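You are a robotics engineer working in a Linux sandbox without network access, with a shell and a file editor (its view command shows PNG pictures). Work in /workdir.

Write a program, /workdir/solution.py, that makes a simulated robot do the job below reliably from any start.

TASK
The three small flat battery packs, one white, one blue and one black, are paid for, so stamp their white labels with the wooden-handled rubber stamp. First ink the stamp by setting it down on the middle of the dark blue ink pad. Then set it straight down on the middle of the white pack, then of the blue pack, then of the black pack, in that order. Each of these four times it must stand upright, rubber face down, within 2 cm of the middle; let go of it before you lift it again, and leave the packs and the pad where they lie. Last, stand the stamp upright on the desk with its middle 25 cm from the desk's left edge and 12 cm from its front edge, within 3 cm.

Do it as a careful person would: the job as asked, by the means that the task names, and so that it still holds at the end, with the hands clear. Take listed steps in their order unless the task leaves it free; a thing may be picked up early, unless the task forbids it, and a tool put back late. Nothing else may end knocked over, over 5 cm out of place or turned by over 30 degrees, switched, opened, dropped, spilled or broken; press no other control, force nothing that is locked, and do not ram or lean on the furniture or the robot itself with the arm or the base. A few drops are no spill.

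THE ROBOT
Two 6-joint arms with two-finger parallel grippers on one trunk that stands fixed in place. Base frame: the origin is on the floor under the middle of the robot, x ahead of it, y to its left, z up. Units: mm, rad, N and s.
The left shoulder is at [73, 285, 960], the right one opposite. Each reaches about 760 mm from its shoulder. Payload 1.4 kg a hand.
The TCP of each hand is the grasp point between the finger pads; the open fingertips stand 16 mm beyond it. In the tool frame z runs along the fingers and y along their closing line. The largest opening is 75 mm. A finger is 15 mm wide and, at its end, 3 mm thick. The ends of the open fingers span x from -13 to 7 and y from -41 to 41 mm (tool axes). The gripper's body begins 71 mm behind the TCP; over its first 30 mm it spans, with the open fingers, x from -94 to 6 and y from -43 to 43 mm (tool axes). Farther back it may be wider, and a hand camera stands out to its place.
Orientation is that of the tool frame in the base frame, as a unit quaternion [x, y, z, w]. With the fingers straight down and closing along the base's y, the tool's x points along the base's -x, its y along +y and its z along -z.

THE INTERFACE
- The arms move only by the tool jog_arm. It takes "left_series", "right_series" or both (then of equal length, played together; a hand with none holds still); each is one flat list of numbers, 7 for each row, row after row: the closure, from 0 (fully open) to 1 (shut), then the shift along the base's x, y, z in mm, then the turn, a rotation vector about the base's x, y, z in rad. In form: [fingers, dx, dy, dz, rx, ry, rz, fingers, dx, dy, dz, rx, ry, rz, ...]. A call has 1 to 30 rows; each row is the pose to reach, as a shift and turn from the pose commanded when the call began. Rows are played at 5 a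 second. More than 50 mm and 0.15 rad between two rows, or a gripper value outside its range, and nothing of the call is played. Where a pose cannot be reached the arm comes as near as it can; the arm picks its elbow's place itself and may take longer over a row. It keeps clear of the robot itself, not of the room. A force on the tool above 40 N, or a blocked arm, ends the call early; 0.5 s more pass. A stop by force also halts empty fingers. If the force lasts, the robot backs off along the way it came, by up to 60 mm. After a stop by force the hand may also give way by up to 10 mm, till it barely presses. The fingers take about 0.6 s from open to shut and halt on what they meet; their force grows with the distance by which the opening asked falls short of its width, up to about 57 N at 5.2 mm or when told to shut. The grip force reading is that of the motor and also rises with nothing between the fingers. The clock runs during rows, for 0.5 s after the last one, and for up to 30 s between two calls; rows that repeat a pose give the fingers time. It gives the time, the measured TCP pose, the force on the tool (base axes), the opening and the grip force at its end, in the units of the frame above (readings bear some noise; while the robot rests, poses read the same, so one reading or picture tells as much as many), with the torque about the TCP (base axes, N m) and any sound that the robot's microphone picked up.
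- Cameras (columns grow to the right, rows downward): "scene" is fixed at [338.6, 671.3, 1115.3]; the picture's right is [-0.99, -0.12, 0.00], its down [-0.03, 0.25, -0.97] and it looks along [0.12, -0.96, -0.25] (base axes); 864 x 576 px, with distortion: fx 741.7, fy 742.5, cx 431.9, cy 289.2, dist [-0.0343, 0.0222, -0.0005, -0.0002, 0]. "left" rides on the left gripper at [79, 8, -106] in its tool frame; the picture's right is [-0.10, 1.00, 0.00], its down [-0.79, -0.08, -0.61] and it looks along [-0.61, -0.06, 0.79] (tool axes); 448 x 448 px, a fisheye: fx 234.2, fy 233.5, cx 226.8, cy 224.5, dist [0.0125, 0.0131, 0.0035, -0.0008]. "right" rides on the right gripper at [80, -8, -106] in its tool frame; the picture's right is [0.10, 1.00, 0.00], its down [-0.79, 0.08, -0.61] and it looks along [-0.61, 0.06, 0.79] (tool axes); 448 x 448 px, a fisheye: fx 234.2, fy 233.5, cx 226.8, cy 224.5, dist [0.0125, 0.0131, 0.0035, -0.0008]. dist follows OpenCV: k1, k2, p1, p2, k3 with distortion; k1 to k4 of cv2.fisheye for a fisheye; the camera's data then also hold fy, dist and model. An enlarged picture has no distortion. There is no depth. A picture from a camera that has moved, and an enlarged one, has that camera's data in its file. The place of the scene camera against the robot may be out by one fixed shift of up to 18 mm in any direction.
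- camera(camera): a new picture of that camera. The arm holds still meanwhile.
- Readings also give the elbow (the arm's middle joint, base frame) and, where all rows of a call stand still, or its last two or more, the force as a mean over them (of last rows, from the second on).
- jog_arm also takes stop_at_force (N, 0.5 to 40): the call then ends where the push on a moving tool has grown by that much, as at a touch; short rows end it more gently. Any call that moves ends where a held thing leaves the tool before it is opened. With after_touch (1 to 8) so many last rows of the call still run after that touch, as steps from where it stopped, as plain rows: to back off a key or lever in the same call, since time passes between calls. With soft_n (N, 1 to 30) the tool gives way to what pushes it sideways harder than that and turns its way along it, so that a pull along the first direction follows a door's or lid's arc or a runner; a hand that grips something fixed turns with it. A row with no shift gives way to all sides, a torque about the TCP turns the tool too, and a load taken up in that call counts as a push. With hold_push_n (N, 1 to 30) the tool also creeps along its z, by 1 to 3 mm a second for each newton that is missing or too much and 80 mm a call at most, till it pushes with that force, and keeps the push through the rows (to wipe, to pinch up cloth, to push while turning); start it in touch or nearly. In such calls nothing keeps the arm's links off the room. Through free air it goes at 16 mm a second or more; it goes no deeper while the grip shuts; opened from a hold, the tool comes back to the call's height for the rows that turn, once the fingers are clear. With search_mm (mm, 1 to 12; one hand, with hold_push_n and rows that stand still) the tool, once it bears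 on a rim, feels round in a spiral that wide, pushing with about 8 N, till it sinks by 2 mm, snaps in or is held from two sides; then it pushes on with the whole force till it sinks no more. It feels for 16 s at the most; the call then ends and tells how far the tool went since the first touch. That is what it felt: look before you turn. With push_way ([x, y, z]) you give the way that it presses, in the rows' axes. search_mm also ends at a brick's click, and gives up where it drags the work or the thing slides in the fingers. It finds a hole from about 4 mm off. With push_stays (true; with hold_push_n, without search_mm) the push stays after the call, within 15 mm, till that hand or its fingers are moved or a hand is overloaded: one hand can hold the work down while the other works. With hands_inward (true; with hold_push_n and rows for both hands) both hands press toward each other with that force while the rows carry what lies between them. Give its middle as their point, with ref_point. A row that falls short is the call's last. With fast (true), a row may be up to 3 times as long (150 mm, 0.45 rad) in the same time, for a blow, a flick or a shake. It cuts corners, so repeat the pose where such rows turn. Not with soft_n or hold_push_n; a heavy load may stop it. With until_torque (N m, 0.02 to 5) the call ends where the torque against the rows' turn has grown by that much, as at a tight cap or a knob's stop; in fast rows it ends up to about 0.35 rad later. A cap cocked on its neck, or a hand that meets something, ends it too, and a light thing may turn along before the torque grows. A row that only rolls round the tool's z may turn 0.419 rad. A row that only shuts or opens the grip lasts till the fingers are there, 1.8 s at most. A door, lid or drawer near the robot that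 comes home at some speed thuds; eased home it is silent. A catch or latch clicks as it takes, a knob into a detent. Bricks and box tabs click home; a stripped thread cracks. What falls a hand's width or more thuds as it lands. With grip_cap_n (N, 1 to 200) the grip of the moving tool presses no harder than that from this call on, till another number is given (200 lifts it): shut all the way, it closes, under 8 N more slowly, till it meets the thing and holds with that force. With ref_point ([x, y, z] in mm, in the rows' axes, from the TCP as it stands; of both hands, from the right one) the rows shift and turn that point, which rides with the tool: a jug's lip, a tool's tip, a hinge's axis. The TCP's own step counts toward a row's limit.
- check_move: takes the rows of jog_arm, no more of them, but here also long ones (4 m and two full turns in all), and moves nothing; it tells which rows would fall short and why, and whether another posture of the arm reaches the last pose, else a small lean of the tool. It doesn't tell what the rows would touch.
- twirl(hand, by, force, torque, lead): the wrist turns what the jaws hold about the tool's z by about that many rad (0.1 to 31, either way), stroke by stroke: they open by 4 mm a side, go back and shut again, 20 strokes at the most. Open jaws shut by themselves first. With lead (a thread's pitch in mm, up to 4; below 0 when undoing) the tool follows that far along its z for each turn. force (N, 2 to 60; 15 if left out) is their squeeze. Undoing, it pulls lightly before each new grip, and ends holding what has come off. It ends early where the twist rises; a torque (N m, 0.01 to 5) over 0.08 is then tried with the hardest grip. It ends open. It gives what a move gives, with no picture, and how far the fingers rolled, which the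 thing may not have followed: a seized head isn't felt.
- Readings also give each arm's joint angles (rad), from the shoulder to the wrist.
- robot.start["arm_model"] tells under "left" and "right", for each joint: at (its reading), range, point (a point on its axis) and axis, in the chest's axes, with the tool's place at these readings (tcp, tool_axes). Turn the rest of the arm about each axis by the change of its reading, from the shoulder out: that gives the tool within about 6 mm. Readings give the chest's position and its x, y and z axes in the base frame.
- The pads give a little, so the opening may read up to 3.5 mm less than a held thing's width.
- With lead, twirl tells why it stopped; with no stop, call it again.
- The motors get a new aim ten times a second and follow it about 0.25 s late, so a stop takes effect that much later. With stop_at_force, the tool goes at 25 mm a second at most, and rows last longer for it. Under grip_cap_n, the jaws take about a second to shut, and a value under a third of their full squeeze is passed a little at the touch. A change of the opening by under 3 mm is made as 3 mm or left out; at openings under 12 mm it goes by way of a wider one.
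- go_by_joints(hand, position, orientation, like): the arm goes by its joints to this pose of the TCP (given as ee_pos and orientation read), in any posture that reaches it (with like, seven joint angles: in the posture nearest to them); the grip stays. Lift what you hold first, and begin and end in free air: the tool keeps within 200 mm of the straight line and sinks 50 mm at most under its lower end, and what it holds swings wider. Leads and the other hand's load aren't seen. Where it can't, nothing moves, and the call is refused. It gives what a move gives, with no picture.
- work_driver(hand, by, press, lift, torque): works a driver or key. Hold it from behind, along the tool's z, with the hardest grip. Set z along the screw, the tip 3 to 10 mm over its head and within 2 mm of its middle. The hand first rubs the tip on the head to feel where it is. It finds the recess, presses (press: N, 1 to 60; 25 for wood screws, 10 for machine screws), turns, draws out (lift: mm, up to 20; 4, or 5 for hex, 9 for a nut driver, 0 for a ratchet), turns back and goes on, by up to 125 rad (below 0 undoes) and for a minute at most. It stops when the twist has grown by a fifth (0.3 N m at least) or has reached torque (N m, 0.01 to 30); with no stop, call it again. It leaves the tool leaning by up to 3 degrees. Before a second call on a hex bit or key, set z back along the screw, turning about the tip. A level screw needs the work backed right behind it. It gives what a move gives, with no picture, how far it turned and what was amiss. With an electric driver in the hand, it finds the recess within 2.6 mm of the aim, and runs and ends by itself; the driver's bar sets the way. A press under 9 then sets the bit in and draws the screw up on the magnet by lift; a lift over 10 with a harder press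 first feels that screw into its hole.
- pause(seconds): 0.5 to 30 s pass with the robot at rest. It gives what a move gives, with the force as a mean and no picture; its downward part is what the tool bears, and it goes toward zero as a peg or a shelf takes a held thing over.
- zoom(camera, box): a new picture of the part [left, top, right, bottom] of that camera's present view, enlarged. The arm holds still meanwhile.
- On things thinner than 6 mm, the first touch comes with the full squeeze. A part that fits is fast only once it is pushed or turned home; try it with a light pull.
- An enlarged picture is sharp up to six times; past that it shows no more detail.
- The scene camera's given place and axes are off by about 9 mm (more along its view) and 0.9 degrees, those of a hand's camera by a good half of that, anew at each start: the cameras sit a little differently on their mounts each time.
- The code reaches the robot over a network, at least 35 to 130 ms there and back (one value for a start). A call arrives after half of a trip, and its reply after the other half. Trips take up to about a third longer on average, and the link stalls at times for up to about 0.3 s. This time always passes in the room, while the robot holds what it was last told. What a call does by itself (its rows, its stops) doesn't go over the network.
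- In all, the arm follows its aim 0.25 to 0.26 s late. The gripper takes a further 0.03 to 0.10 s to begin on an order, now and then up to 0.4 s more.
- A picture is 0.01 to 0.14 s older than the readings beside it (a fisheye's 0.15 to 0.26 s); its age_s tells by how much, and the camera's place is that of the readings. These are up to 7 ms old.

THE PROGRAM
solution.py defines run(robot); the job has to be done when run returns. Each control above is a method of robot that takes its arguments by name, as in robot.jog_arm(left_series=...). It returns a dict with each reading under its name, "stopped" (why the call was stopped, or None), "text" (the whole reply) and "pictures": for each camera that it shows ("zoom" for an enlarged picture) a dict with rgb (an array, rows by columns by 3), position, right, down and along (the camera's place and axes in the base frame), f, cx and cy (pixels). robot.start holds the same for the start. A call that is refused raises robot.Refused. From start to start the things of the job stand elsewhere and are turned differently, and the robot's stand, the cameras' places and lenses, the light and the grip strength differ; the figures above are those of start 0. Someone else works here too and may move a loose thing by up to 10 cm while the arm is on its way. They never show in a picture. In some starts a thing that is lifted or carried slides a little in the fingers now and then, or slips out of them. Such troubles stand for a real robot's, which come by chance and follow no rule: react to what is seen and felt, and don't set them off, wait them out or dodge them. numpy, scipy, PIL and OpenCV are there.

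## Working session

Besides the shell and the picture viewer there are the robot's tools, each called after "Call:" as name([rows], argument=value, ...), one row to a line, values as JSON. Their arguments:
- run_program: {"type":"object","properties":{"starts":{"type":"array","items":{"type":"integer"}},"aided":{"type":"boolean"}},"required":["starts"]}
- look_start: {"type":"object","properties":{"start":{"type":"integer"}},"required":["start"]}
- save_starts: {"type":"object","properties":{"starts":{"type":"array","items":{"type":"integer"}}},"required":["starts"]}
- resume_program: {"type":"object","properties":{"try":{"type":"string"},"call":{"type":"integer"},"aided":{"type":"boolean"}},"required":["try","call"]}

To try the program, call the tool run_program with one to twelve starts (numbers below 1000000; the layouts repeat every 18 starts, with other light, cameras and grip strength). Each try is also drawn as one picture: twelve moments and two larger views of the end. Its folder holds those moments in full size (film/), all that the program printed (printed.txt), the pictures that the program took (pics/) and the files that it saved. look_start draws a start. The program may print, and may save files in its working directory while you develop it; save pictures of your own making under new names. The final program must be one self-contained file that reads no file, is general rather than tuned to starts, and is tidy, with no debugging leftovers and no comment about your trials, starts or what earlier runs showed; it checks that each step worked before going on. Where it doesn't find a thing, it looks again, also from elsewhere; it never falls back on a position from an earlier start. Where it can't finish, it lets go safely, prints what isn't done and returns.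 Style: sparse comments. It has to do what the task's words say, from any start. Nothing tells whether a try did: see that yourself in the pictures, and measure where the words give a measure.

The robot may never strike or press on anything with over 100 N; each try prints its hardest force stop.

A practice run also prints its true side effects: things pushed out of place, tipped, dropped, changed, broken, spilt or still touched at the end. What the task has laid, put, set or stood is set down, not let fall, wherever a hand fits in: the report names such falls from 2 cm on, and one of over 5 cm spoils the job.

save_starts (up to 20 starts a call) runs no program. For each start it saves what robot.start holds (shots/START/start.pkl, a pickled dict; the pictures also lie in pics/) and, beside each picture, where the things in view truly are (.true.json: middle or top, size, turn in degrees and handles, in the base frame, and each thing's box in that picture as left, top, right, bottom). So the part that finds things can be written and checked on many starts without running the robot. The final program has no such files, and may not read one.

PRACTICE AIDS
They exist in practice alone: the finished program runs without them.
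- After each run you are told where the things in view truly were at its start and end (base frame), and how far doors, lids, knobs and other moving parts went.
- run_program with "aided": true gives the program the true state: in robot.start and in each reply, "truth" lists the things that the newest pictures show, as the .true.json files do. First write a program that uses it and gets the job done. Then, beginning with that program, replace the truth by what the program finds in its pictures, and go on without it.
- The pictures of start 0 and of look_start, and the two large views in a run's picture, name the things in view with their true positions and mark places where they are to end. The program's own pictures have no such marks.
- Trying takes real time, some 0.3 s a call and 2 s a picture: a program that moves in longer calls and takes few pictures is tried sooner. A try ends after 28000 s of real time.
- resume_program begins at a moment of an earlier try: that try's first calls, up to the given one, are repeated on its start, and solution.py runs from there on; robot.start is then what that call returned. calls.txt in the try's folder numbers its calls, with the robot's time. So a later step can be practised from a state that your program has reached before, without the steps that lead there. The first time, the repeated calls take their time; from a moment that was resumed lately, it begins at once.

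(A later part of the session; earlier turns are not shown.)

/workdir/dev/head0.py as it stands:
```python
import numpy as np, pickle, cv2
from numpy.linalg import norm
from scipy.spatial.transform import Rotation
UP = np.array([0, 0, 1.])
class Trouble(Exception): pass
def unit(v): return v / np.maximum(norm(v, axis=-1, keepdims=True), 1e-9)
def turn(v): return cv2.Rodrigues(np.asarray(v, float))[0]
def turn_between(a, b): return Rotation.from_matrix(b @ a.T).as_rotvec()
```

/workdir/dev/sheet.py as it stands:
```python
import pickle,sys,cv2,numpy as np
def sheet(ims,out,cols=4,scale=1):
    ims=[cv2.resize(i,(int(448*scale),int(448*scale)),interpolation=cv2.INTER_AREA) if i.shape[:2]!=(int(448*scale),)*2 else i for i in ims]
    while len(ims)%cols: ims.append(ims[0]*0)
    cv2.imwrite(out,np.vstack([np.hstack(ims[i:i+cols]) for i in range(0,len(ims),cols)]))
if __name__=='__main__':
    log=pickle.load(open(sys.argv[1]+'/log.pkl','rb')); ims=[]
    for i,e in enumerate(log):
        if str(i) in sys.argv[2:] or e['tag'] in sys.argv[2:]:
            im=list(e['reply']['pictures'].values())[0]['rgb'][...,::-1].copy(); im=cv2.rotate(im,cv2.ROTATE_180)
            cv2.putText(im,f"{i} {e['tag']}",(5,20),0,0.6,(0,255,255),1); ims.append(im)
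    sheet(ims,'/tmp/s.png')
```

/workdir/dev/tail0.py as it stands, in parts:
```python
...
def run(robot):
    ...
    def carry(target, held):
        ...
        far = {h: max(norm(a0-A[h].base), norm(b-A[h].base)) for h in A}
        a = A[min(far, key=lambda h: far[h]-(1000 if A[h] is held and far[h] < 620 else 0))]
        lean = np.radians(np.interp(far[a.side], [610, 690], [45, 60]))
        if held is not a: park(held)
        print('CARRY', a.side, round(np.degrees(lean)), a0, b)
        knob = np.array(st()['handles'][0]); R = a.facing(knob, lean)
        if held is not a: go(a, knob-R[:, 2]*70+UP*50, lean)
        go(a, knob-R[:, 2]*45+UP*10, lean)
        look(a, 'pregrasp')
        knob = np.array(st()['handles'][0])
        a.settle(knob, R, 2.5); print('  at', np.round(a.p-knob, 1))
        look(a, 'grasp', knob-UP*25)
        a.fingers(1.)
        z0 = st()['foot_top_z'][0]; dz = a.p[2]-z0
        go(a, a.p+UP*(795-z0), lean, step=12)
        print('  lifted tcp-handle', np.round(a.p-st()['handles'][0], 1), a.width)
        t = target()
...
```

Call:
run_program(starts=[15,1,16], aided=true)

```text
start 15: the program ran to its end; ended at 154 s after 133 calls; force stops 0; side effects: none; picture: runs/004_start15/film.png
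truly, at the start (base frame, mm): rubber stamp middle [582.0, 47.0, 799.0], turned -90.0 degrees; open ink pad middle [664.0, 13.0, 765.0], turned 127.0 degrees; white cell pack middle [553.0, -27.0, 765.0], turned -89.0 degrees; blue cell pack middle [582.0, -148.0, 765.0], turned 58.0 degrees; black cell pack middle [514.0, -225.0, 765.0], turned 178.0 degrees; repair desk middle [840.0, -350.0, 380.0], turned -90.0 degrees; screw dish middle [765.0, -115.0, 772.0], turned -90.0 degrees
truly, at the end (base frame, mm): rubber stamp middle [572.0, 201.0, 799.0], turned -75.0 degrees; open ink pad middle [664.0, 13.0, 765.0], turned 127.0 degrees; white cell pack middle [553.0, -27.0, 765.0], turned -89.0 degrees; blue cell pack middle [582.0, -148.0, 765.0], turned 58.0 degrees; black cell pack middle [514.0, -225.0, 765.0], turned 178.0 degrees; repair desk middle [840.0, -350.0, 380.0], turned -90.0 degrees
truly, parts that move: parts scale tare button slides from 0 (shut) to 2 (open) mm: -0 at the start, -0 to -0 on the way, -0 at the end; charge key slides from 0 (shut) to 2 (open) mm: -0 at the start, -0 to -0 on the way, -0 at the end; inner thumbstick turns from 0 (shut) to 22 (open) degrees: 0 at the start, 0 to 0 on the way, 0 at the end
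 right 45 [554. -27.] [ 582. -148.]
  go [511. -51. 930.] err [ 0.6  0.3 -1.2]
  go [526. -42. 873.] err [0.2 1.3 1.4]
  at [-0.4  0.4  1.1]
  go [554. -27. 857.] err [-1.6 -0.4 -3.4]
  lifted tcp-handle [-3.7  7.9  2.9] 28.8
  go [ 582. -148.  859.] err [-3.2  0.  -4.6]
  hover [580.0, -151.0, 831.0] [791.0, 870.0] 1 tcp-handle [-1.2  3.   1.7] 28.8 [[  3.36265432  12.04782641   5.9468902    5.35595847   2.
    2.        ]
 [ -2.19933223 -16.31979876 -10.06364218  -8.21766571  -4.09064386
   -5.33225907]]
  low [1.1 0.1 7.9] [ 2. -2.] 9.0
  touch [-0.8 -0.3 -0.9] [ 0. -2.] 1.0
  push [ 0.   0.4 -2.1] [ 1. -2.] 0.0 0 [1.2, 0.3, 1.9]
  push [ 1.2  0.8 -2. ] [ 3. -1.] 0.0 1 [2.4, 0.3, 2.9]
  open [ 1.6  0.6 -1. ]
  go [ 551. -154.  874.] err [1.  0.1 1.5]
  AFTER [ 3. -1.] 0 [770.0, 848.0] target moved [0. 0. 0.]
CARRY right 45 [ 585. -149.] [ 514. -225.]
  go [ 554. -159.  873.] err [0.9 1.2 1.3]
  at [0.3 1.2 1.4]
  go [ 588. -148.  860.] err [-1.1 -0.9 -1.8]
  lifted tcp-handle [0.6 4.1 4.1] 28.8
  go [ 514. -225.  862.] err [-1.5 -0.5 -1.4]
  hover [510.0, -227.0, 836.0] [796.0, 875.0] 3 tcp-handle [1.5 1.5 3.5] 28.8 [[  3.36265432  12.3217398    4.91813115   5.63032164   2.
    2.        ]
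 [ -2.25444756 -15.90910471 -12.37576155 -10.93383806  -4.09064386
   -5.33225907]]
  low [0.3 0.2 5.5] [1. 0.] 6.0
  touch [-1.   0.8 -1.1] [ 0. -1.] 0.0
  push [ 0.9  0.8 -1.1] [2. 0.] 0.0 2 [-0.2, -0.6, 1.8]
  open [ 0.9  1.1 -0.6]
  go [ 486. -228.  876.] err [1.2 0.7 2.2]
  AFTER [1. 1.] 0 [770.0, 848.0] target moved [0. 0. 0.]
  go [ 423. -238.  920.] err [ 0.3 -0.2  2.4]
  go [ 300. -330.  990.] err [-0.8  0.4 -0.8]
CARRY left 60 [ 515. -224.] [570. 200.]
  go [ 475. -178.  916.] err [1.6 0.  1.4]
  go [ 489. -195.  864.] err [-0.1 -1.9  1.4]
  at [-0.8 -0.9  0.4]
  go [ 514. -226.  857.] err [ -2.2   3.8 -12.7]
  lifted tcp-handle [-3.8 -4.8  2.6] 29.2
  go [570. 200. 859.] err [-0.8  0.5 -2.7]
  hover [570.0, 200.0, 839.0] [799.0, 878.0] 1 tcp-handle [-1.8  0.5 -3.4] 29.2 [[  3.47567427  13.83342745   3.34105373  10.31880538   2.
    5.24526386]
 [ -3.06559324 -14.90853584 -17.00185574 -11.74582535  -1.80397927
   -4.5010168 ]]
  low [-1.8  0.4  3.4] [-1.  2.] 4.0
  touch [-0.3  0.  -1.1] [1. 1.] 0.0
  push [ 0.2 -0.5 -1.2] [1. 1.] 0.0 1 [-0.4, -0.5, 2.0]
  open [ 0.5 -1.3 -0.5]
  go [531. 207. 849.] err [ 2.  -0.2  0.9]
  AFTER [2. 1.] 0 [760.0, 838.0] target moved [0. 0. 0.]
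  go [462. 221. 920.] err [1.7 0.2 4.1]
  go [300. 330. 990.] err [-0.6  0.   4.3]

start 1: the program ran to its end; ended at 133 s after 126 calls; force stops 0; side effects: none; picture: runs/004_start1/film.png
truly, at the start (base frame, mm): rubber stamp middle [478.0, -123.0, 799.0], turned -90.0 degrees; open ink pad middle [567.0, -33.0, 765.0], turned 114.0 degrees; white cell pack middle [554.0, -269.0, 765.0], turned -45.0 degrees; blue cell pack middle [408.0, -138.0, 765.0], turned 21.0 degrees; black cell pack middle [420.0, -291.0, 765.0], turned 82.0 degrees; repair desk middle [740.0, -400.0, 380.0], turned -90.0 degrees; screw dish middle [665.0, -165.0, 772.0], turned -90.0 degrees; repair card middle [660.0, 30.0, 760.0], turned -86.0 degrees
truly, at the end (base frame, mm): rubber stamp middle [473.0, 152.0, 799.0], turned -64.0 degrees; open ink pad middle [567.0, -33.0, 765.0], turned 114.0 degrees; white cell pack middle [554.0, -269.0, 765.0], turned -45.0 degrees; blue cell pack middle [408.0, -138.0, 765.0], turned 21.0 degrees; black cell pack middle [420.0, -291.0, 765.0], turned 82.0 degrees; repair desk middle [740.0, -400.0, 380.0], turned -90.0 degrees
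truly, parts that move: parts scale tare button slides from 0 (shut) to 2 (open) mm: -0 at the start, -0 to -0 on the way, -0 at the end; inner thumbstick turns from 0 (shut) to 22 (open) degrees: 0 at the start, 0 to 0 on the way, 0 at the end
9  0.6 -1.6] [ 2. -2.] 0.0 1 [2.4, 0.0, 3.3]
  open [ 1.3  0.5 -0.9]
  go [ 521. -271.  873.] err [2.3 0.  2.4]
  AFTER [ 3. -1.] 0 [770.0, 848.0] target moved [0. 0. 0.]
CARRY right 45 [ 557. -270.] [ 408. -138.]
  go [ 525. -272.  873.] err [ 0.9 -0.3  1. ]
  at [ 1.2 -1.2  1.4]
  go [ 560. -271.  858.] err [-0.8 -0.2 -0.1]
  lifted tcp-handle [3.1 0.2 3.3] 28.9
  go [ 408. -138.  860.] err [-0.1 -0.6  1.6]
  hover [407.0, -149.0, 836.0] [796.0, 875.0] 1 tcp-handle [ 0.9 10.4  4. ] 28.9 [[  2.96122596   9.44021974   5.6868825    5.37057296   1.92614151
    2.0811659 ]
 [ -3.68907334 -14.90271744  -7.1850251  -10.84868122  -2.
   -3.11736833]]
  low [0.7 1.5 7.7] [1. 0.] 8.0
  touch [-0.5  0.5 -1.1] [0. 0.] 0.0
  push [-0.1  0.9 -1.5] [1. 0.] 0.0 1 [1.1, 1.0, 2.4]
  open [ 0.3  1.4 -0.6]
  go [ 380. -140.  877.] err [1.6 0.2 2.5]
  AFTER [1. 0.] 0 [770.0, 848.0] target moved [0. 0. 0.]
CARRY right 45 [ 409. -138.] [ 420. -291.]
  go [ 380. -151.  873.] err [ 0.7 -0.2  3. ]
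  at [ 0.7 -0.9  1.3]
  go [ 412. -138.  861.] err [-0.7 -1.1 -0.4]
  lifted tcp-handle [-0.9  8.4  3.2] 28.9
  go [ 420. -291.  863.] err [-0.4  0.8 -0.8]
  hover [419.0, -289.0, 838.0] [797.0, 879.0] 3 tcp-handle [ 0.6 -0.2  1.8] 28.9 [[  3.0590573    8.52105704   5.16316643   6.41670384   1.92614151
    2.0811659 ]
 [ -4.84565181 -13.50251095  -7.96218313  -8.46167238  -2.
   -3.11736833]]
  low [ 0.7 -0.1  7.3] [1. 0.] 8.0
  touch [-0.5 -0.4 -0.5] [0. 0.] 0.0
  push [ 0.5 -0.1 -0.9] [2. 0.] 0.0 4 [0.1, 0.1, 2.7]
  open [ 0.5  0.5 -0.8]
  go [ 389. -292.  876.] err [ 0.3 -0.3  1.4]
  AFTER [2. 1.] 0 [770.0, 848.0] target moved [0. 0. 0.]
CARRY right 45 [ 422. -290.] [470. 150.]
  go [ 390. -291.  873.] err [ 0.8  0.1 -0.7]
  at [-0.7 -0.4 -1.1]
  go [ 421. -291.  854.] err [-2.9 -0.2 -1.3]
  lifted tcp-handle [-1.3  1.1 -0.8] 28.9
  go [470. 150. 856.] err [ 0.7 -1.6  0.5]
  hover [477.0, 133.0, 830.0] [791.0, 870.0] 1 tcp-handle [-6.3 15.4  5. ] 28.9 [[  4.32092807   8.7785484    3.91856788   2.37745967   1.92614151
    2.0811659 ]
 [ -4.84565181  -9.5519933   -7.72024571 -12.76803314  -2.08457421
   -4.24713031]]
  low [1.  1.7 9.4] [1. 1.] 8.0
  touch [0.5 1.4 2.6] [1. 1.] 2.0
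  push [0.6 1.9 0.8] [1. 1.] 0.0 1 [2.4, 2.8, 1.8]
  push [1.6 3.5 0.8] [2. 3.] 0.0 1 [1.8, 1.5, 2.3]
  open [2.7 3.3 2.6]
  go [445. 144. 869.] err [ 1.1  1.4 -2.3]
  AFTER [3. 2.] 0 [760.0, 838.0] target moved [0. 0. 0.]
  go [388.  79. 920.] err [0.5 3.5 0.4]
  go [ 300. -330.  990.] err [-1.1  0.5 -1.7]

start 16: the program ran to its end; ended at 127 s after 124 calls; force stops 0; side effects: none; picture: runs/004_start16/film.png
truly, at the start (base frame, mm): rubber stamp middle [579.0, -50.0, 799.0], turned -90.0 degrees; open ink pad middle [657.0, -84.0, 765.0], turned 67.0 degrees; white cell pack middle [697.0, -330.0, 765.0], turned -177.0 degrees; blue cell pack middle [611.0, -355.0, 765.0], turned 18.0 degrees; black cell pack middle [543.0, -145.0, 765.0], turned -5.0 degrees; repair desk middle [840.0, -450.0, 380.0], turned -90.0 degrees
truly, at the end (base frame, mm): rubber stamp middle [571.0, 103.0, 799.0], turned -81.0 degrees; open ink pad middle [657.0, -84.0, 765.0], turned 67.0 degrees; white cell pack middle [698.0, -330.0, 765.0], turned -177.0 degrees; blue cell pack middle [611.0, -355.0, 765.0], turned 18.0 degrees; black cell pack middle [543.0, -145.0, 765.0], turned -5.0 degrees; repair desk middle [840.0, -450.0, 380.0], turned -90.0 degrees
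truly, parts that move: parts scale tare button slides from 0 (shut) to 2 (open) mm: -0 at the start, -0 to -0 on the way, -0 at the end; inner thumbstick turns from 0 (shut) to 22 (open) degrees: 0 at the start, 0 to 0 on the way, 0 at the end
o [ 666. -332.  869.] err [2.6 0.  1.1]
  AFTER [ 5. -1.] 0 [770.0, 848.0] target moved [1. 0. 0.]
CARRY right 51 [ 703. -331.] [ 611. -355.]
  go [ 668. -329.  869.] err [ 0.9 -0.1  0.9]
  at [ 1.  -1.2  1.2]
  go [ 704. -333.  857.] err [-1.8  1.  -6.8]
  lifted tcp-handle [ 2.1 -1.8  1.8] 29.6
  go [ 611. -355.  859.] err [-2.4  1.3 -0.5]
  hover [607.0, -352.0, 835.0] [796.0, 875.0] 1 tcp-handle [ 0.6 -1.7  1.1] 29.6 [[  3.82133082  12.15013866   5.01953973   2.15794146   2.
    2.        ]
 [ -4.04904458 -19.28559288  -8.99483304 -11.33687924  -4.06484785
   -5.62761313]]
  low [-1.1  0.   5.4] [-1.  0.] 5.0
  touch [0.6 0.2 3.6] [1. 0.] 5.0
  push [-1.1  0.1 -0.8] [0. 0.] 0.0 0 [0.9, -0.1, 2.2]
  push [-0.2 -0.1 -1.1] [1. 0.] 0.0 0 [0.4, 0.7, 2.3]
  open [ 0.8 -0.2  0. ]
  go [ 578. -353.  869.] err [2.4 0.6 4.6]
  AFTER [1. 0.] 0 [770.0, 848.0] target moved [0. 0. 0.]
CARRY right 45 [ 612. -355.] [ 543. -145.]
  go [ 580. -352.  873.] err [ 0.4 -0.4  0.1]
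  at [ 0.2 -0.6 -0.7]
  go [ 614. -355.  856.] err [-1.2 -0.3 -2.6]
  lifted tcp-handle [ 0.3 -0.7  0. ] 29.6
  go [ 543. -145.  858.] err [ 0.   0.7 -1.2]
  hover [543.0, -144.0, 834.0] [795.0, 873.0] 0 tcp-handle [ 0.  -0.3  0.4] 29.6 [[  3.71337162  13.82723893   5.56310163   2.84925554   2.
    2.        ]
 [ -4.04904458 -18.63905575  -9.10639535  -8.89144821  -4.06484785
   -5.62761313]]
  low [-1.1  0.5  5. ] [-1.  2.] 5.0
  touch [ 0.9  0.  -0.5] [1. 3.] 0.0
  push [ 1.4  0.1 -1.1] [2. 3.] 0.0 1 [1.1, -0.3, 3.2]
  open [2.2 1.3 0.1]
  go [ 514. -154.  873.] err [ 1.6 -0.1  3.8]
  AFTER [2. 3.] 0 [770.0, 848.0] target moved [0. 0. 0.]
CARRY right 52 [ 545. -142.] [570. 100.]
  go [ 511. -153.  869.] err [1.  2.2 1.7]
  at [-0.6  0.1  0.8]
  go [ 546. -142.  859.] err [-2.1 -1.  -1.8]
  lifted tcp-handle [ 2.4 -1.7  3.1] 29.6
  go [570. 100. 861.] err [-0.2 -1.  -1.8]
  hover [568.0, 100.0, 831.0] [791.0, 871.0] 1 tcp-handle [ 1.8 -1.   6.1] 29.6 [[  4.59743678  12.69164662   4.13631161   6.26373824   2.
    2.        ]
 [ -4.04904458 -13.70403478 -16.28180269  -6.74456455  -2.5330769
   -6.44749654]]
  low [-1.1  0.7  6.2] [-1.  0.] 6.0
  touch [ 0.4 -1.2  0.3] [-1.  0.] 1.0
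  push [ 0.8 -1.  -1.1] [-1.  1.] 0.0 1 [0.5, 1.3, 2.1]
  push [ 2.1  0.2 -1.3] [1. 2.] 0.0 1 [2.4, 1.6, 1.8]
  open [ 3.  -0.2 -0.3]
  go [546.  77. 865.] err [ 0.4  0.8 -0.1]
  AFTER [1. 3.] 0 [760.0, 838.0] target moved [0. 0. 0.]
  go [474.  21. 920.] err [ 0.9 -0.2  2. ]
  go [ 300. -330.  990.] err [-0.4 -0.1  2.8]
```

```bash
cd /workdir/dev; cat >> head0.py <<'EOF'
_print = print
def print(*a): _print(*a, file=open('trace.txt', 'a'))

EOF
cat head0.py part_arm.py tail0.py > ../solution.py
```

```text
(no output)
```

Call:
run_program(starts=[0,2,3,4,5,6,7,8,9,10,11,12], aided=true)

```text
start 0: the program ran to its end; ended at 129 s after 123 calls; force stops 0; side effects: none; picture: runs/005_start0/film.png
truly, at the start (base frame, mm): rubber stamp middle [483.0, -208.0, 799.0], turned -90.0 degrees; open ink pad middle [598.0, -33.0, 765.0], turned -90.0 degrees; white cell pack middle [632.0, -334.0, 765.0], turned 75.0 degrees; blue cell pack middle [567.0, -311.0, 765.0], turned 124.0 degrees; black cell pack middle [454.0, -286.0, 765.0], turned -10.0 degrees; repair desk middle [790.0, -450.0, 380.0], turned -90.0 degrees
truly, at the end (base frame, mm): rubber stamp middle [524.0, 104.0, 799.0], turned -62.0 degrees; open ink pad middle [598.0, -33.0, 765.0], turned -90.0 degrees; white cell pack middle [632.0, -334.0, 765.0], turned 75.0 degrees; blue cell pack middle [567.0, -311.0, 765.0], turned 124.0 degrees; black cell pack middle [454.0, -286.0, 765.0], turned -10.0 degrees; repair desk middle [790.0, -450.0, 380.0], turned -90.0 degrees
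truly, parts that move: parts scale tare button slides from 0 (shut) to 2 (open) mm: -0 at the start, -0 to -0 on the way, -0 at the end; inner thumbstick turns from 0 (shut) to 22 (open) degrees: 0 at the start, 0 to 0 on the way, 0 at the end; charge key slides from 0 (shut) to 2 (open) mm: -0 at the start, -0 to -0 on the way, -0 at the end; left trigger turns from 0 (shut) to 18 (open) degrees: -0 at the start, -0 to -0 on the way, -0 at the end

start 2: the program ran to its end; ended at 135 s after 124 calls; force stops 0; side effects: none; picture: runs/005_start2/film.png
truly, at the start (base frame, mm): rubber stamp middle [462.0, 72.0, 799.0], turned -90.0 degrees; open ink pad middle [570.0, -9.0, 765.0], turned -70.0 degrees; white cell pack middle [523.0, -292.0, 765.0], turned 7.0 degrees; blue cell pack middle [452.0, -211.0, 765.0], turned 130.0 degrees; black cell pack middle [379.0, -206.0, 765.0], turned 170.0 degrees; repair desk middle [740.0, -400.0, 380.0], turned -90.0 degrees; brass screw middle [653.0, -180.0, 775.0], turned 94.0 degrees; brass screw middle [654.0, -162.0, 775.0], turned -156.0 degrees; screw dish middle [665.0, -165.0, 772.0], turned -90.0 degrees
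truly, at the end (base frame, mm): rubber stamp middle [473.0, 153.0, 799.0], turned -84.0 degrees; open ink pad middle [570.0, -9.0, 765.0], turned -70.0 degrees; white cell pack middle [523.0, -292.0, 765.0], turned 8.0 degrees; blue cell pack middle [452.0, -211.0, 765.0], turned 130.0 degrees; black cell pack middle [379.0, -206.0, 765.0], turned 170.0 degrees; repair desk middle [740.0, -400.0, 380.0], turned -90.0 degrees; brass screw middle [653.0, -180.0, 775.0], turned 94.0 degrees
truly, parts that move: parts scale tare button slides from 0 (shut) to 2 (open) mm: -0 at the start, -0 to -0 on the way, -0 at the end; charge key slides from 0 (shut) to 2 (open) mm: -0 at the start, -0 to -0 on the way, -0 at the end

start 3: the program ran to its end; ended at 137 s after 127 calls; force stops 0; side effects: none; picture: runs/005_start3/film.png
truly, at the start (base frame, mm): rubber stamp middle [400.0, 36.0, 799.0], turned -90.0 degrees; open ink pad middle [488.0, 65.0, 765.0], turned 122.0 degrees; white cell pack middle [517.0, -235.0, 765.0], turned 176.0 degrees; blue cell pack middle [536.0, -139.0, 765.0], turned -81.0 degrees; black cell pack middle [520.0, -73.0, 765.0], turned -22.0 degrees; repair desk middle [740.0, -350.0, 380.0], turned -90.0 degrees; repair card middle [660.0, 80.0, 760.0], turned -86.0 degrees; brass screw middle [653.0, -130.0, 775.0], turned 94.0 degrees; screw dish middle [665.0, -115.0, 772.0], turned -90.0 degrees; brass screw middle [676.0, -101.0, 775.0], turned -106.0 degrees
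truly, at the end (base frame, mm): rubber stamp middle [472.0, 202.0, 799.0], turned -81.0 degrees; open ink pad middle [488.0, 65.0, 765.0], turned 122.0 degrees; white cell pack middle [517.0, -235.0, 765.0], turned 176.0 degrees; blue cell pack middle [536.0, -139.0, 765.0], turned -81.0 degrees; black cell pack middle [520.0, -73.0, 765.0], turned -22.0 degrees; repair desk middle [740.0, -350.0, 380.0], turned -90.0 degrees
truly, parts that move: parts scale tare button slides from 0 (shut) to 2 (open) mm: -0 at the start, -0 to -0 on the way, -0 at the end

start 4: the program ran to its end; ended at 131 s after 122 calls; force stops 0; side effects: none; picture: runs/005_start4/film.png
truly, at the start (base frame, mm): rubber stamp middle [427.0, -40.0, 799.0], turned -90.0 degrees; open ink pad middle [540.0, -13.0, 765.0], turned 126.0 degrees; white cell pack middle [596.0, -201.0, 765.0], turned -116.0 degrees; blue cell pack middle [517.0, -184.0, 765.0], turned -101.0 degrees; black cell pack middle [476.0, -112.0, 765.0], turned -83.0 degrees; repair desk middle [790.0, -350.0, 380.0], turned -90.0 degrees
truly, at the end (base frame, mm): rubber stamp middle [523.0, 200.0, 799.0], turned -67.0 degrees; open ink pad middle [540.0, -13.0, 765.0], turned 126.0 degrees; white cell pack middle [596.0, -201.0, 765.0], turned -116.0 degrees; blue cell pack middle [517.0, -184.0, 765.0], turned -101.0 degrees; black cell pack middle [476.0, -112.0, 765.0], turned -83.0 degrees; repair desk middle [790.0, -350.0, 380.0], turned -90.0 degrees
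truly, parts that move: parts scale tare button slides from 0 (shut) to 2 (open) mm: -0 at the start, -0 to -0 on the way, -0 at the end; left trigger turns from 0 (shut) to 18 (open) degrees: -0 at the start, -0 to -0 on the way, -0 at the end; inner thumbstick turns from 0 (shut) to 22 (open) degrees: 0 at the start, 0 to 0 on the way, 0 at the end

start 5: the program ran to its end; ended at 146 s after 126 calls; force stops 0; side effects: none; picture: runs/005_start5/film.png
truly, at the start (base frame, mm): rubber stamp middle [456.0, 39.0, 799.0], turned -90.0 degrees; open ink pad middle [551.0, 41.0, 765.0], turned -167.0 degrees; white cell pack middle [632.0, -178.0, 765.0], turned -76.0 degrees; blue cell pack middle [554.0, -92.0, 765.0], turned -23.0 degrees; black cell pack middle [453.0, -92.0, 765.0], turned 156.0 degrees; repair desk middle [790.0, -350.0, 380.0], turned -90.0 degrees
truly, at the end (base frame, mm): rubber stamp middle [520.0, 200.0, 799.0], turned -70.0 degrees; open ink pad middle [551.0, 41.0, 765.0], turned -167.0 degrees; white cell pack middle [632.0, -178.0, 765.0], turned -76.0 degrees; blue cell pack middle [554.0, -92.0, 765.0], turned -23.0 degrees; black cell pack middle [453.0, -92.0, 765.0], turned 156.0 degrees; repair desk middle [790.0, -350.0, 380.0], turned -90.0 degrees
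truly, parts that move: parts scale tare button slides from 0 (shut) to 2 (open) mm: -0 at the start, -0 to -0 on the way, -0 at the end; inner thumbstick turns from 0 (shut) to 22 (open) degrees: 0 at the start, 0 to 0 on the way, 0 at the end

start 6: the program ran to its end; ended at 130 s after 122 calls; force stops 0; side effects: none; picture: runs/005_start6/film.png
truly, at the start (base frame, mm): rubber stamp middle [396.0, -13.0, 799.0], turned -90.0 degrees; open ink pad middle [551.0, -24.0, 765.0], turned 83.0 degrees; white cell pack middle [528.0, -118.0, 765.0], turned -79.0 degrees; blue cell pack middle [470.0, -286.0, 765.0], turned -87.0 degrees; black cell pack middle [379.0, -279.0, 765.0], turned -107.0 degrees; repair desk middle [740.0, -400.0, 380.0], turned -90.0 degrees; screw dish middle [665.0, -165.0, 772.0], turned -90.0 degrees; pouch battery middle [747.0, -405.0, 773.0], turned -62.0 degrees; grey-faced rumble motor middle [738.0, -432.0, 772.0], turned -86.0 degrees; black precision screwdriver middle [697.0, -487.0, 769.0], turned 161.0 degrees; silver-faced rumble motor middle [761.0, -382.0, 772.0], turned -94.0 degrees; work mat middle [753.0, -403.0, 761.0], turned -90.0 degrees; blue pry tool middle [791.0, -280.0, 764.0], turned -83.0 degrees; repair card middle [660.0, 30.0, 760.0], turned -86.0 degrees; inner thumbstick middle [791.0, -402.0, 771.0], turned to 0.0 degrees (shut 0.0, open 22.0); opened game controller middle [791.0, -422.0, 792.0], turned -107.0 degrees
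truly, at the end (base frame, mm): rubber stamp middle [471.0, 153.0, 799.0], turned -83.0 degrees; open ink pad middle [551.0, -24.0, 765.0], turned 83.0 degrees; white cell pack middle [528.0, -118.0, 765.0], turned -79.0 degrees; blue cell pack middle [470.0, -286.0, 765.0], turned -86.0 degrees; black cell pack middle [379.0, -279.0, 765.0], turned -107.0 degrees; repair desk middle [740.0, -400.0, 380.0], turned -90.0 degrees
truly, parts that move: inner thumbstick turns from 0 (shut) to 22 (open) degrees: 0 at the start, 0 to 0 on the way, 0 at the end; parts scale tare button slides from 0 (shut) to 2 (open) mm: -0 at the start, -0 to -0 on the way, -0 at the end

start 7: the program ran to its end; ended at 135 s after 126 calls; force stops 0; side effects: none; picture: runs/005_start7/film.png
truly, at the start (base frame, mm): rubber stamp middle [449.0, -2.0, 799.0], turned -90.0 degrees; open ink pad middle [536.0, 22.0, 765.0], turned -104.0 degrees; white cell pack middle [623.0, -74.0, 765.0], turned -69.0 degrees; blue cell pack middle [485.0, -267.0, 765.0], turned -109.0 degrees; black cell pack middle [432.0, -153.0, 765.0], turned 97.0 degrees; repair desk middle [790.0, -400.0, 380.0], turned -90.0 degrees; brass screw middle [703.0, -180.0, 775.0], turned 94.0 degrees; brass screw middle [704.0, -162.0, 775.0], turned -156.0 degrees; screw dish middle [715.0, -165.0, 772.0], turned -90.0 degrees; brass screw middle [726.0, -151.0, 775.0], turned -106.0 degrees; brass screw middle [728.0, -168.0, 775.0], turned -36.0 degrees; repair card middle [710.0, 30.0, 760.0], turned -86.0 degrees
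truly, at the end (base frame, mm): rubber stamp middle [523.0, 150.0, 799.0], turned -74.0 degrees; open ink pad middle [536.0, 22.0, 765.0], turned -104.0 degrees; white cell pack middle [623.0, -74.0, 765.0], turned -69.0 degrees; blue cell pack middle [485.0, -267.0, 765.0], turned -109.0 degrees; black cell pack middle [432.0, -153.0, 765.0], turned 97.0 degrees; repair desk middle [790.0, -400.0, 380.0], turned -90.0 degrees
truly, parts that move: parts scale tare button slides from 0 (shut) to 2 (open) mm: -0 at the start, -0 to -0 on the way, -0 at the end

start 8: the program ran to its end; ended at 159 s after 132 calls; force stops 0; side effects: none; picture: runs/005_start8/film.png
truly, at the start (base frame, mm): rubber stamp middle [554.0, 84.0, 799.0], turned -90.0 degrees; open ink pad middle [656.0, 1.0, 765.0], turned -63.0 degrees; white cell pack middle [543.0, -60.0, 765.0], turned -122.0 degrees; blue cell pack middle [670.0, -267.0, 765.0], turned -74.0 degrees; black cell pack middle [531.0, -148.0, 765.0], turned 107.0 degrees; repair desk middle [840.0, -400.0, 380.0], turned -90.0 degrees; repair card middle [760.0, 30.0, 760.0], turned -86.0 degrees
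truly, at the end (base frame, mm): rubber stamp middle [574.0, 149.0, 799.0], turned -73.0 degrees; open ink pad middle [656.0, 1.0, 765.0], turned -63.0 degrees; white cell pack middle [543.0, -60.0, 765.0], turned -122.0 degrees; blue cell pack middle [670.0, -267.0, 765.0], turned -74.0 degrees; black cell pack middle [531.0, -148.0, 765.0], turned 107.0 degrees; repair desk middle [840.0, -400.0, 380.0], turned -90.0 degrees
truly, parts that move: parts scale tare button slides from 0 (shut) to 2 (open) mm: -0 at the start, -0 to -0 on the way, -0 at the end; charge key slides from 0 (shut) to 2 (open) mm: -0 at the start, -0 to -0 on the way, -0 at the end

start 9: the program ran to its end; ended at 132 s after 121 calls; force stops 0; side effects: none; picture: runs/005_start9/film.png
truly, at the start (base frame, mm): rubber stamp middle [389.0, 30.0, 799.0], turned -90.0 degrees; open ink pad middle [485.0, -18.0, 765.0], turned 58.0 degrees; white cell pack middle [534.0, -299.0, 765.0], turned 47.0 degrees; blue cell pack middle [586.0, -66.0, 765.0], turned -88.0 degrees; black cell pack middle [402.0, -289.0, 765.0], turned 118.0 degrees; repair desk middle [740.0, -400.0, 380.0], turned -90.0 degrees; screw dish middle [665.0, -165.0, 772.0], turned -90.0 degrees; repair card middle [660.0, 30.0, 760.0], turned -86.0 degrees; parts scale tare button middle [704.0, 215.0, 779.0], slid to -0.0 (shut 0.0, open 2.0)
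truly, at the end (base frame, mm): rubber stamp middle [472.0, 151.0, 799.0], turned -83.0 degrees; open ink pad middle [485.0, -18.0, 765.0], turned 58.0 degrees; white cell pack middle [534.0, -299.0, 765.0], turned 47.0 degrees; blue cell pack middle [586.0, -66.0, 765.0], turned -88.0 degrees; black cell pack middle [402.0, -289.0, 765.0], turned 118.0 degrees; repair desk middle [740.0, -400.0, 380.0], turned -90.0 degrees
truly, parts that move: parts scale tare button slides from 0 (shut) to 2 (open) mm: -0 at the start, -0 to -0 on the way, -0 at the end; left trigger turns from 0 (shut) to 18 (open) degrees: -0 at the start, -0 to -0 on the way, -0 at the end; right trigger turns from 0 (shut) to 18 (open) degrees: -0 at the start, -0 to -0 on the way, -0 at the end; charge key slides from 0 (shut) to 2 (open) mm: -0 at the start, -0 to -0 on the way, -0 at the end; inner thumbstick turns from 0 (shut) to 22 (open) degrees: 0 at the start, 0 to 0 on the way, 0 at the end

start 10: the program ran to its end; ended at 125 s after 121 calls; force stops 0; side effects: none; picture: runs/005_start10/film.png
truly, at the start (base frame, mm): rubber stamp middle [433.0, -78.0, 799.0], turned -90.0 degrees; open ink pad middle [539.0, -111.0, 765.0], turned -154.0 degrees; white cell pack middle [612.0, -267.0, 765.0], turned 141.0 degrees; blue cell pack middle [472.0, -297.0, 765.0], turned -27.0 degrees; black cell pack middle [450.0, -194.0, 765.0], turned 9.0 degrees; repair desk middle [790.0, -450.0, 380.0], turned -90.0 degrees; brass screw middle [703.0, -230.0, 775.0], turned 94.0 degrees; brass screw middle [704.0, -212.0, 775.0], turned -156.0 degrees; screw dish middle [715.0, -215.0, 772.0], turned -90.0 degrees; brass screw middle [726.0, -201.0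, 775.0], turned -106.0 degrees; brass screw middle [728.0, -218.0, 775.0], turned -36.0 degrees
truly, at the end (base frame, mm): rubber stamp middle [525.0, 103.0, 799.0], turned -80.0 degrees; open ink pad middle [539.0, -111.0, 765.0], turned -154.0 degrees; white cell pack middle [612.0, -267.0, 765.0], turned 141.0 degrees; blue cell pack middle [472.0, -297.0, 765.0], turned -27.0 degrees; black cell pack middle [450.0, -194.0, 765.0], turned 9.0 degrees; repair desk middle [790.0, -450.0, 380.0], turned -90.0 degrees
truly, parts that move: parts scale tare button slides from 0 (shut) to 2 (open) mm: -0 at the start, -0 to -0 on the way, -0 at the end

start 11: the program ran to its end; ended at 129 s after 120 calls; force stops 0; side effects: none; picture: runs/005_start11/film.png
truly, at the start (base frame, mm): rubber stamp middle [508.0, -117.0, 799.0], turned -90.0 degrees; open ink pad middle [615.0, -33.0, 765.0], turned -176.0 degrees; white cell pack middle [599.0, -153.0, 765.0], turned 94.0 degrees; blue cell pack middle [484.0, -217.0, 765.0], turned -73.0 degrees; black cell pack middle [545.0, -292.0, 765.0], turned -173.0 degrees; repair desk middle [790.0, -450.0, 380.0], turned -90.0 degrees
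truly, at the end (base frame, mm): rubber stamp middle [521.0, 101.0, 799.0], turned -70.0 degrees; open ink pad middle [615.0, -33.0, 765.0], turned -176.0 degrees; white cell pack middle [599.0, -153.0, 765.0], turned 94.0 degrees; blue cell pack middle [484.0, -217.0, 765.0], turned -73.0 degrees; black cell pack middle [545.0, -292.0, 765.0], turned -173.0 degrees; repair desk middle [790.0, -450.0, 380.0], turned -90.0 degrees
truly, parts that move: parts scale tare button slides from 0 (shut) to 2 (open) mm: -0 at the start, -0 to -0 on the way, -0 at the end

start 12: the program ran to its end; ended at 133 s after 119 calls; force stops 0; side effects: none; picture: runs/005_start12/film.png
truly, at the start (base frame, mm): rubber stamp middle [432.0, -97.0, 799.0], turned -90.0 degrees; open ink pad middle [566.0, -51.0, 765.0], turned 166.0 degrees; white cell pack middle [518.0, -316.0, 765.0], turned -71.0 degrees; blue cell pack middle [586.0, -244.0, 765.0], turned -112.0 degrees; black cell pack middle [498.0, -158.0, 765.0], turned -164.0 degrees; repair desk middle [790.0, -450.0, 380.0], turned -90.0 degrees; screw dish middle [715.0, -215.0, 772.0], turned -90.0 degrees
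truly, at the end (base frame, mm): rubber stamp middle [522.0, 104.0, 799.0], turned -78.0 degrees; open ink pad middle [566.0, -51.0, 765.0], turned 166.0 degrees; white cell pack middle [518.0, -316.0, 765.0], turned -71.0 degrees; blue cell pack middle [586.0, -244.0, 765.0], turned -112.0 degrees; black cell pack middle [498.0, -158.0, 765.0], turned -164.0 degrees; repair desk middle [790.0, -450.0, 380.0], turned -90.0 degrees
truly, parts that move: parts scale tare button slides from 0 (shut) to 2 (open) mm: -0 at the start, -0 to -0 on the way, -0 at the end; inner thumbstick turns from 0 (shut) to 22 (open) degrees: 0 at the start, 0 to 0 on the way, 0 at the end
```

```bash
cd /workdir; for d in runs/005*; do echo $d $(grep -E "CARRY|hover" $d/trace.txt | sed -E 's/CARRY (l|r)[a-z]+ ([0-9]+).*/\1/; s/.*tcp-handle (\[[^]]*\]) ([0-9.]+).*/\1/' | tr -s ' ' | tr '\n' ' '); done; cd dev; cat > data.py <<'EOF'
import pickle,glob,numpy as np,cv2
from sheet import sheet
def load(pat='00[45]*'):
    out=[]
    for d in sorted(glob.glob('/workdir/runs/'+pat)):
        try: log=pickle.load(open(d+'/log.pkl','rb'))
        except FileNotFoundError: continue
        n=0
        for i,e in enumerate(log):
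            if e['tag']=='pregrasp': n+=1
            for c,p in e['reply'].get('pictures',{}).items():
                out.append(dict(run=d.split('/')[-1],i=i,tag=e['tag'],cam=c,hand=e['hand'] or c,pic=p,T=e['T'],state=e['state'],leg=n-1))
    return out
def show(es,out='/tmp/s.png',cols=4,scale=1,ims=None):
    o=[]
    for k,e in enumerate(es):
        im=(e['pic']['rgb'] if ims is None else ims[k])[...,::-1].copy()
        if e['hand']!='scene': im=cv2.rotate(im,cv2.ROTATE_180)
        im=cv2.resize(im,(448,448)) if im.shape[0]!=im.shape[1] else im
        cv2.putText(im,f"{e['run'][2:]} {e['i']} {e['tag']}",(5,20),0,0.7*im.shape[0]/448,(0,255,255),2); o.append(im)
    sheet(o,out,cols,scale)
EOF
python3 -c "
from data import *
D=load(); print(len(D))
show([e for e in D if e['tag']=='survey' and e['hand']=='right'],cols=5,scale=.8)
show([e for e in D if e['tag'].startswith('corner')][:20],'/tmp/s2.png',cols=5,scale=.7)
"
```

```text
runs/005_start0 r [-0.4 -1.9 1.3] r [ 0.4 -5.9 -3.1] r [ 0.5 -1.3 0.5] r [1.2 1. 1.3] r [-2.4 -2.6 3.6]
runs/005_start10 r [ 1.2 -0.5 0.3] r [ 1.4 -0.5 1.9] r [ 2.9 -1.3 1.9] r [-0.3 0.7 0.5] r [-0.4 1.9 3.9]
runs/005_start11 r [1.4 2.4 4.6] r [ 0.8 -1.6 -1. ] r [ 1.4 -0.8 0.9] r [ 0.9 -1.6 0.3] r [0.7 4.1 4.7]
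runs/005_start12 r [0.4 0.2 0.5] r [ 0.2 -0.9 0.3] r [2.1 1.7 1.5] r [1.9 2.8 0.9] r [-1.9 3.9 4.6]
runs/005_start2 r [ 1.7 -2.6 1.2] r [ 0.1 -1.7 -0.9] r [1.5 0.4 1.3] r [0.2 1.1 0.9] r [1.7 3.5 3.9]
runs/005_start3 r [ 0.9 -0.7 1.7] r [ 3.6 -0.1 -0.6] r [2. 2.9 2.5] r [0.4 1.7 2.1] l [-2.4 -2.3 -3.9]
runs/005_start4 r [0.1 0.9 2. ] r [-2. 0.4 -0.1] r [-0.6 2.6 2.3] r [-1.9 1.6 0.3] l [-0.9 1. -5.2]
runs/005_start5 r [ 3.9 -2.3 1.4] r [-0.4 -0.6 -0.3] r [ 0.2 -1. 1.6] r [ 1.3 -1.5 0.3] l [6.5 2.8 1.5]
runs/005_start6 r [ 0.2 -2.2 -1.3] r [ 1.4 -0.8 0.5] r [-0.5 -0.4 0.8] r [2.5 0.1 2.4] r [1.4 2. 8.3]
runs/005_start7 r [-0.4 1.9 1. ] r [ 1. 0.3 -0.1] r [ 0.1 -1.8 -1.9] r [-2.3 2. 1.1] l [-2.4 0.2 -0.2]
runs/005_start8 l [0.4 2.7 3. ] r [ 1.1 -3.6 0.7] r [ 2.3 -0.2 -0.8] r [-2.1 -1.5 2.1] l [ 3.5 3. -2.8]
runs/005_start9 r [-6.3 7.9 0.9] r [-3. 1.2 -2.7] r [-1.7 12. 4.1] r [-0.7 -0.5 -2.1] r [-5.6 19. 10. ]
720
```

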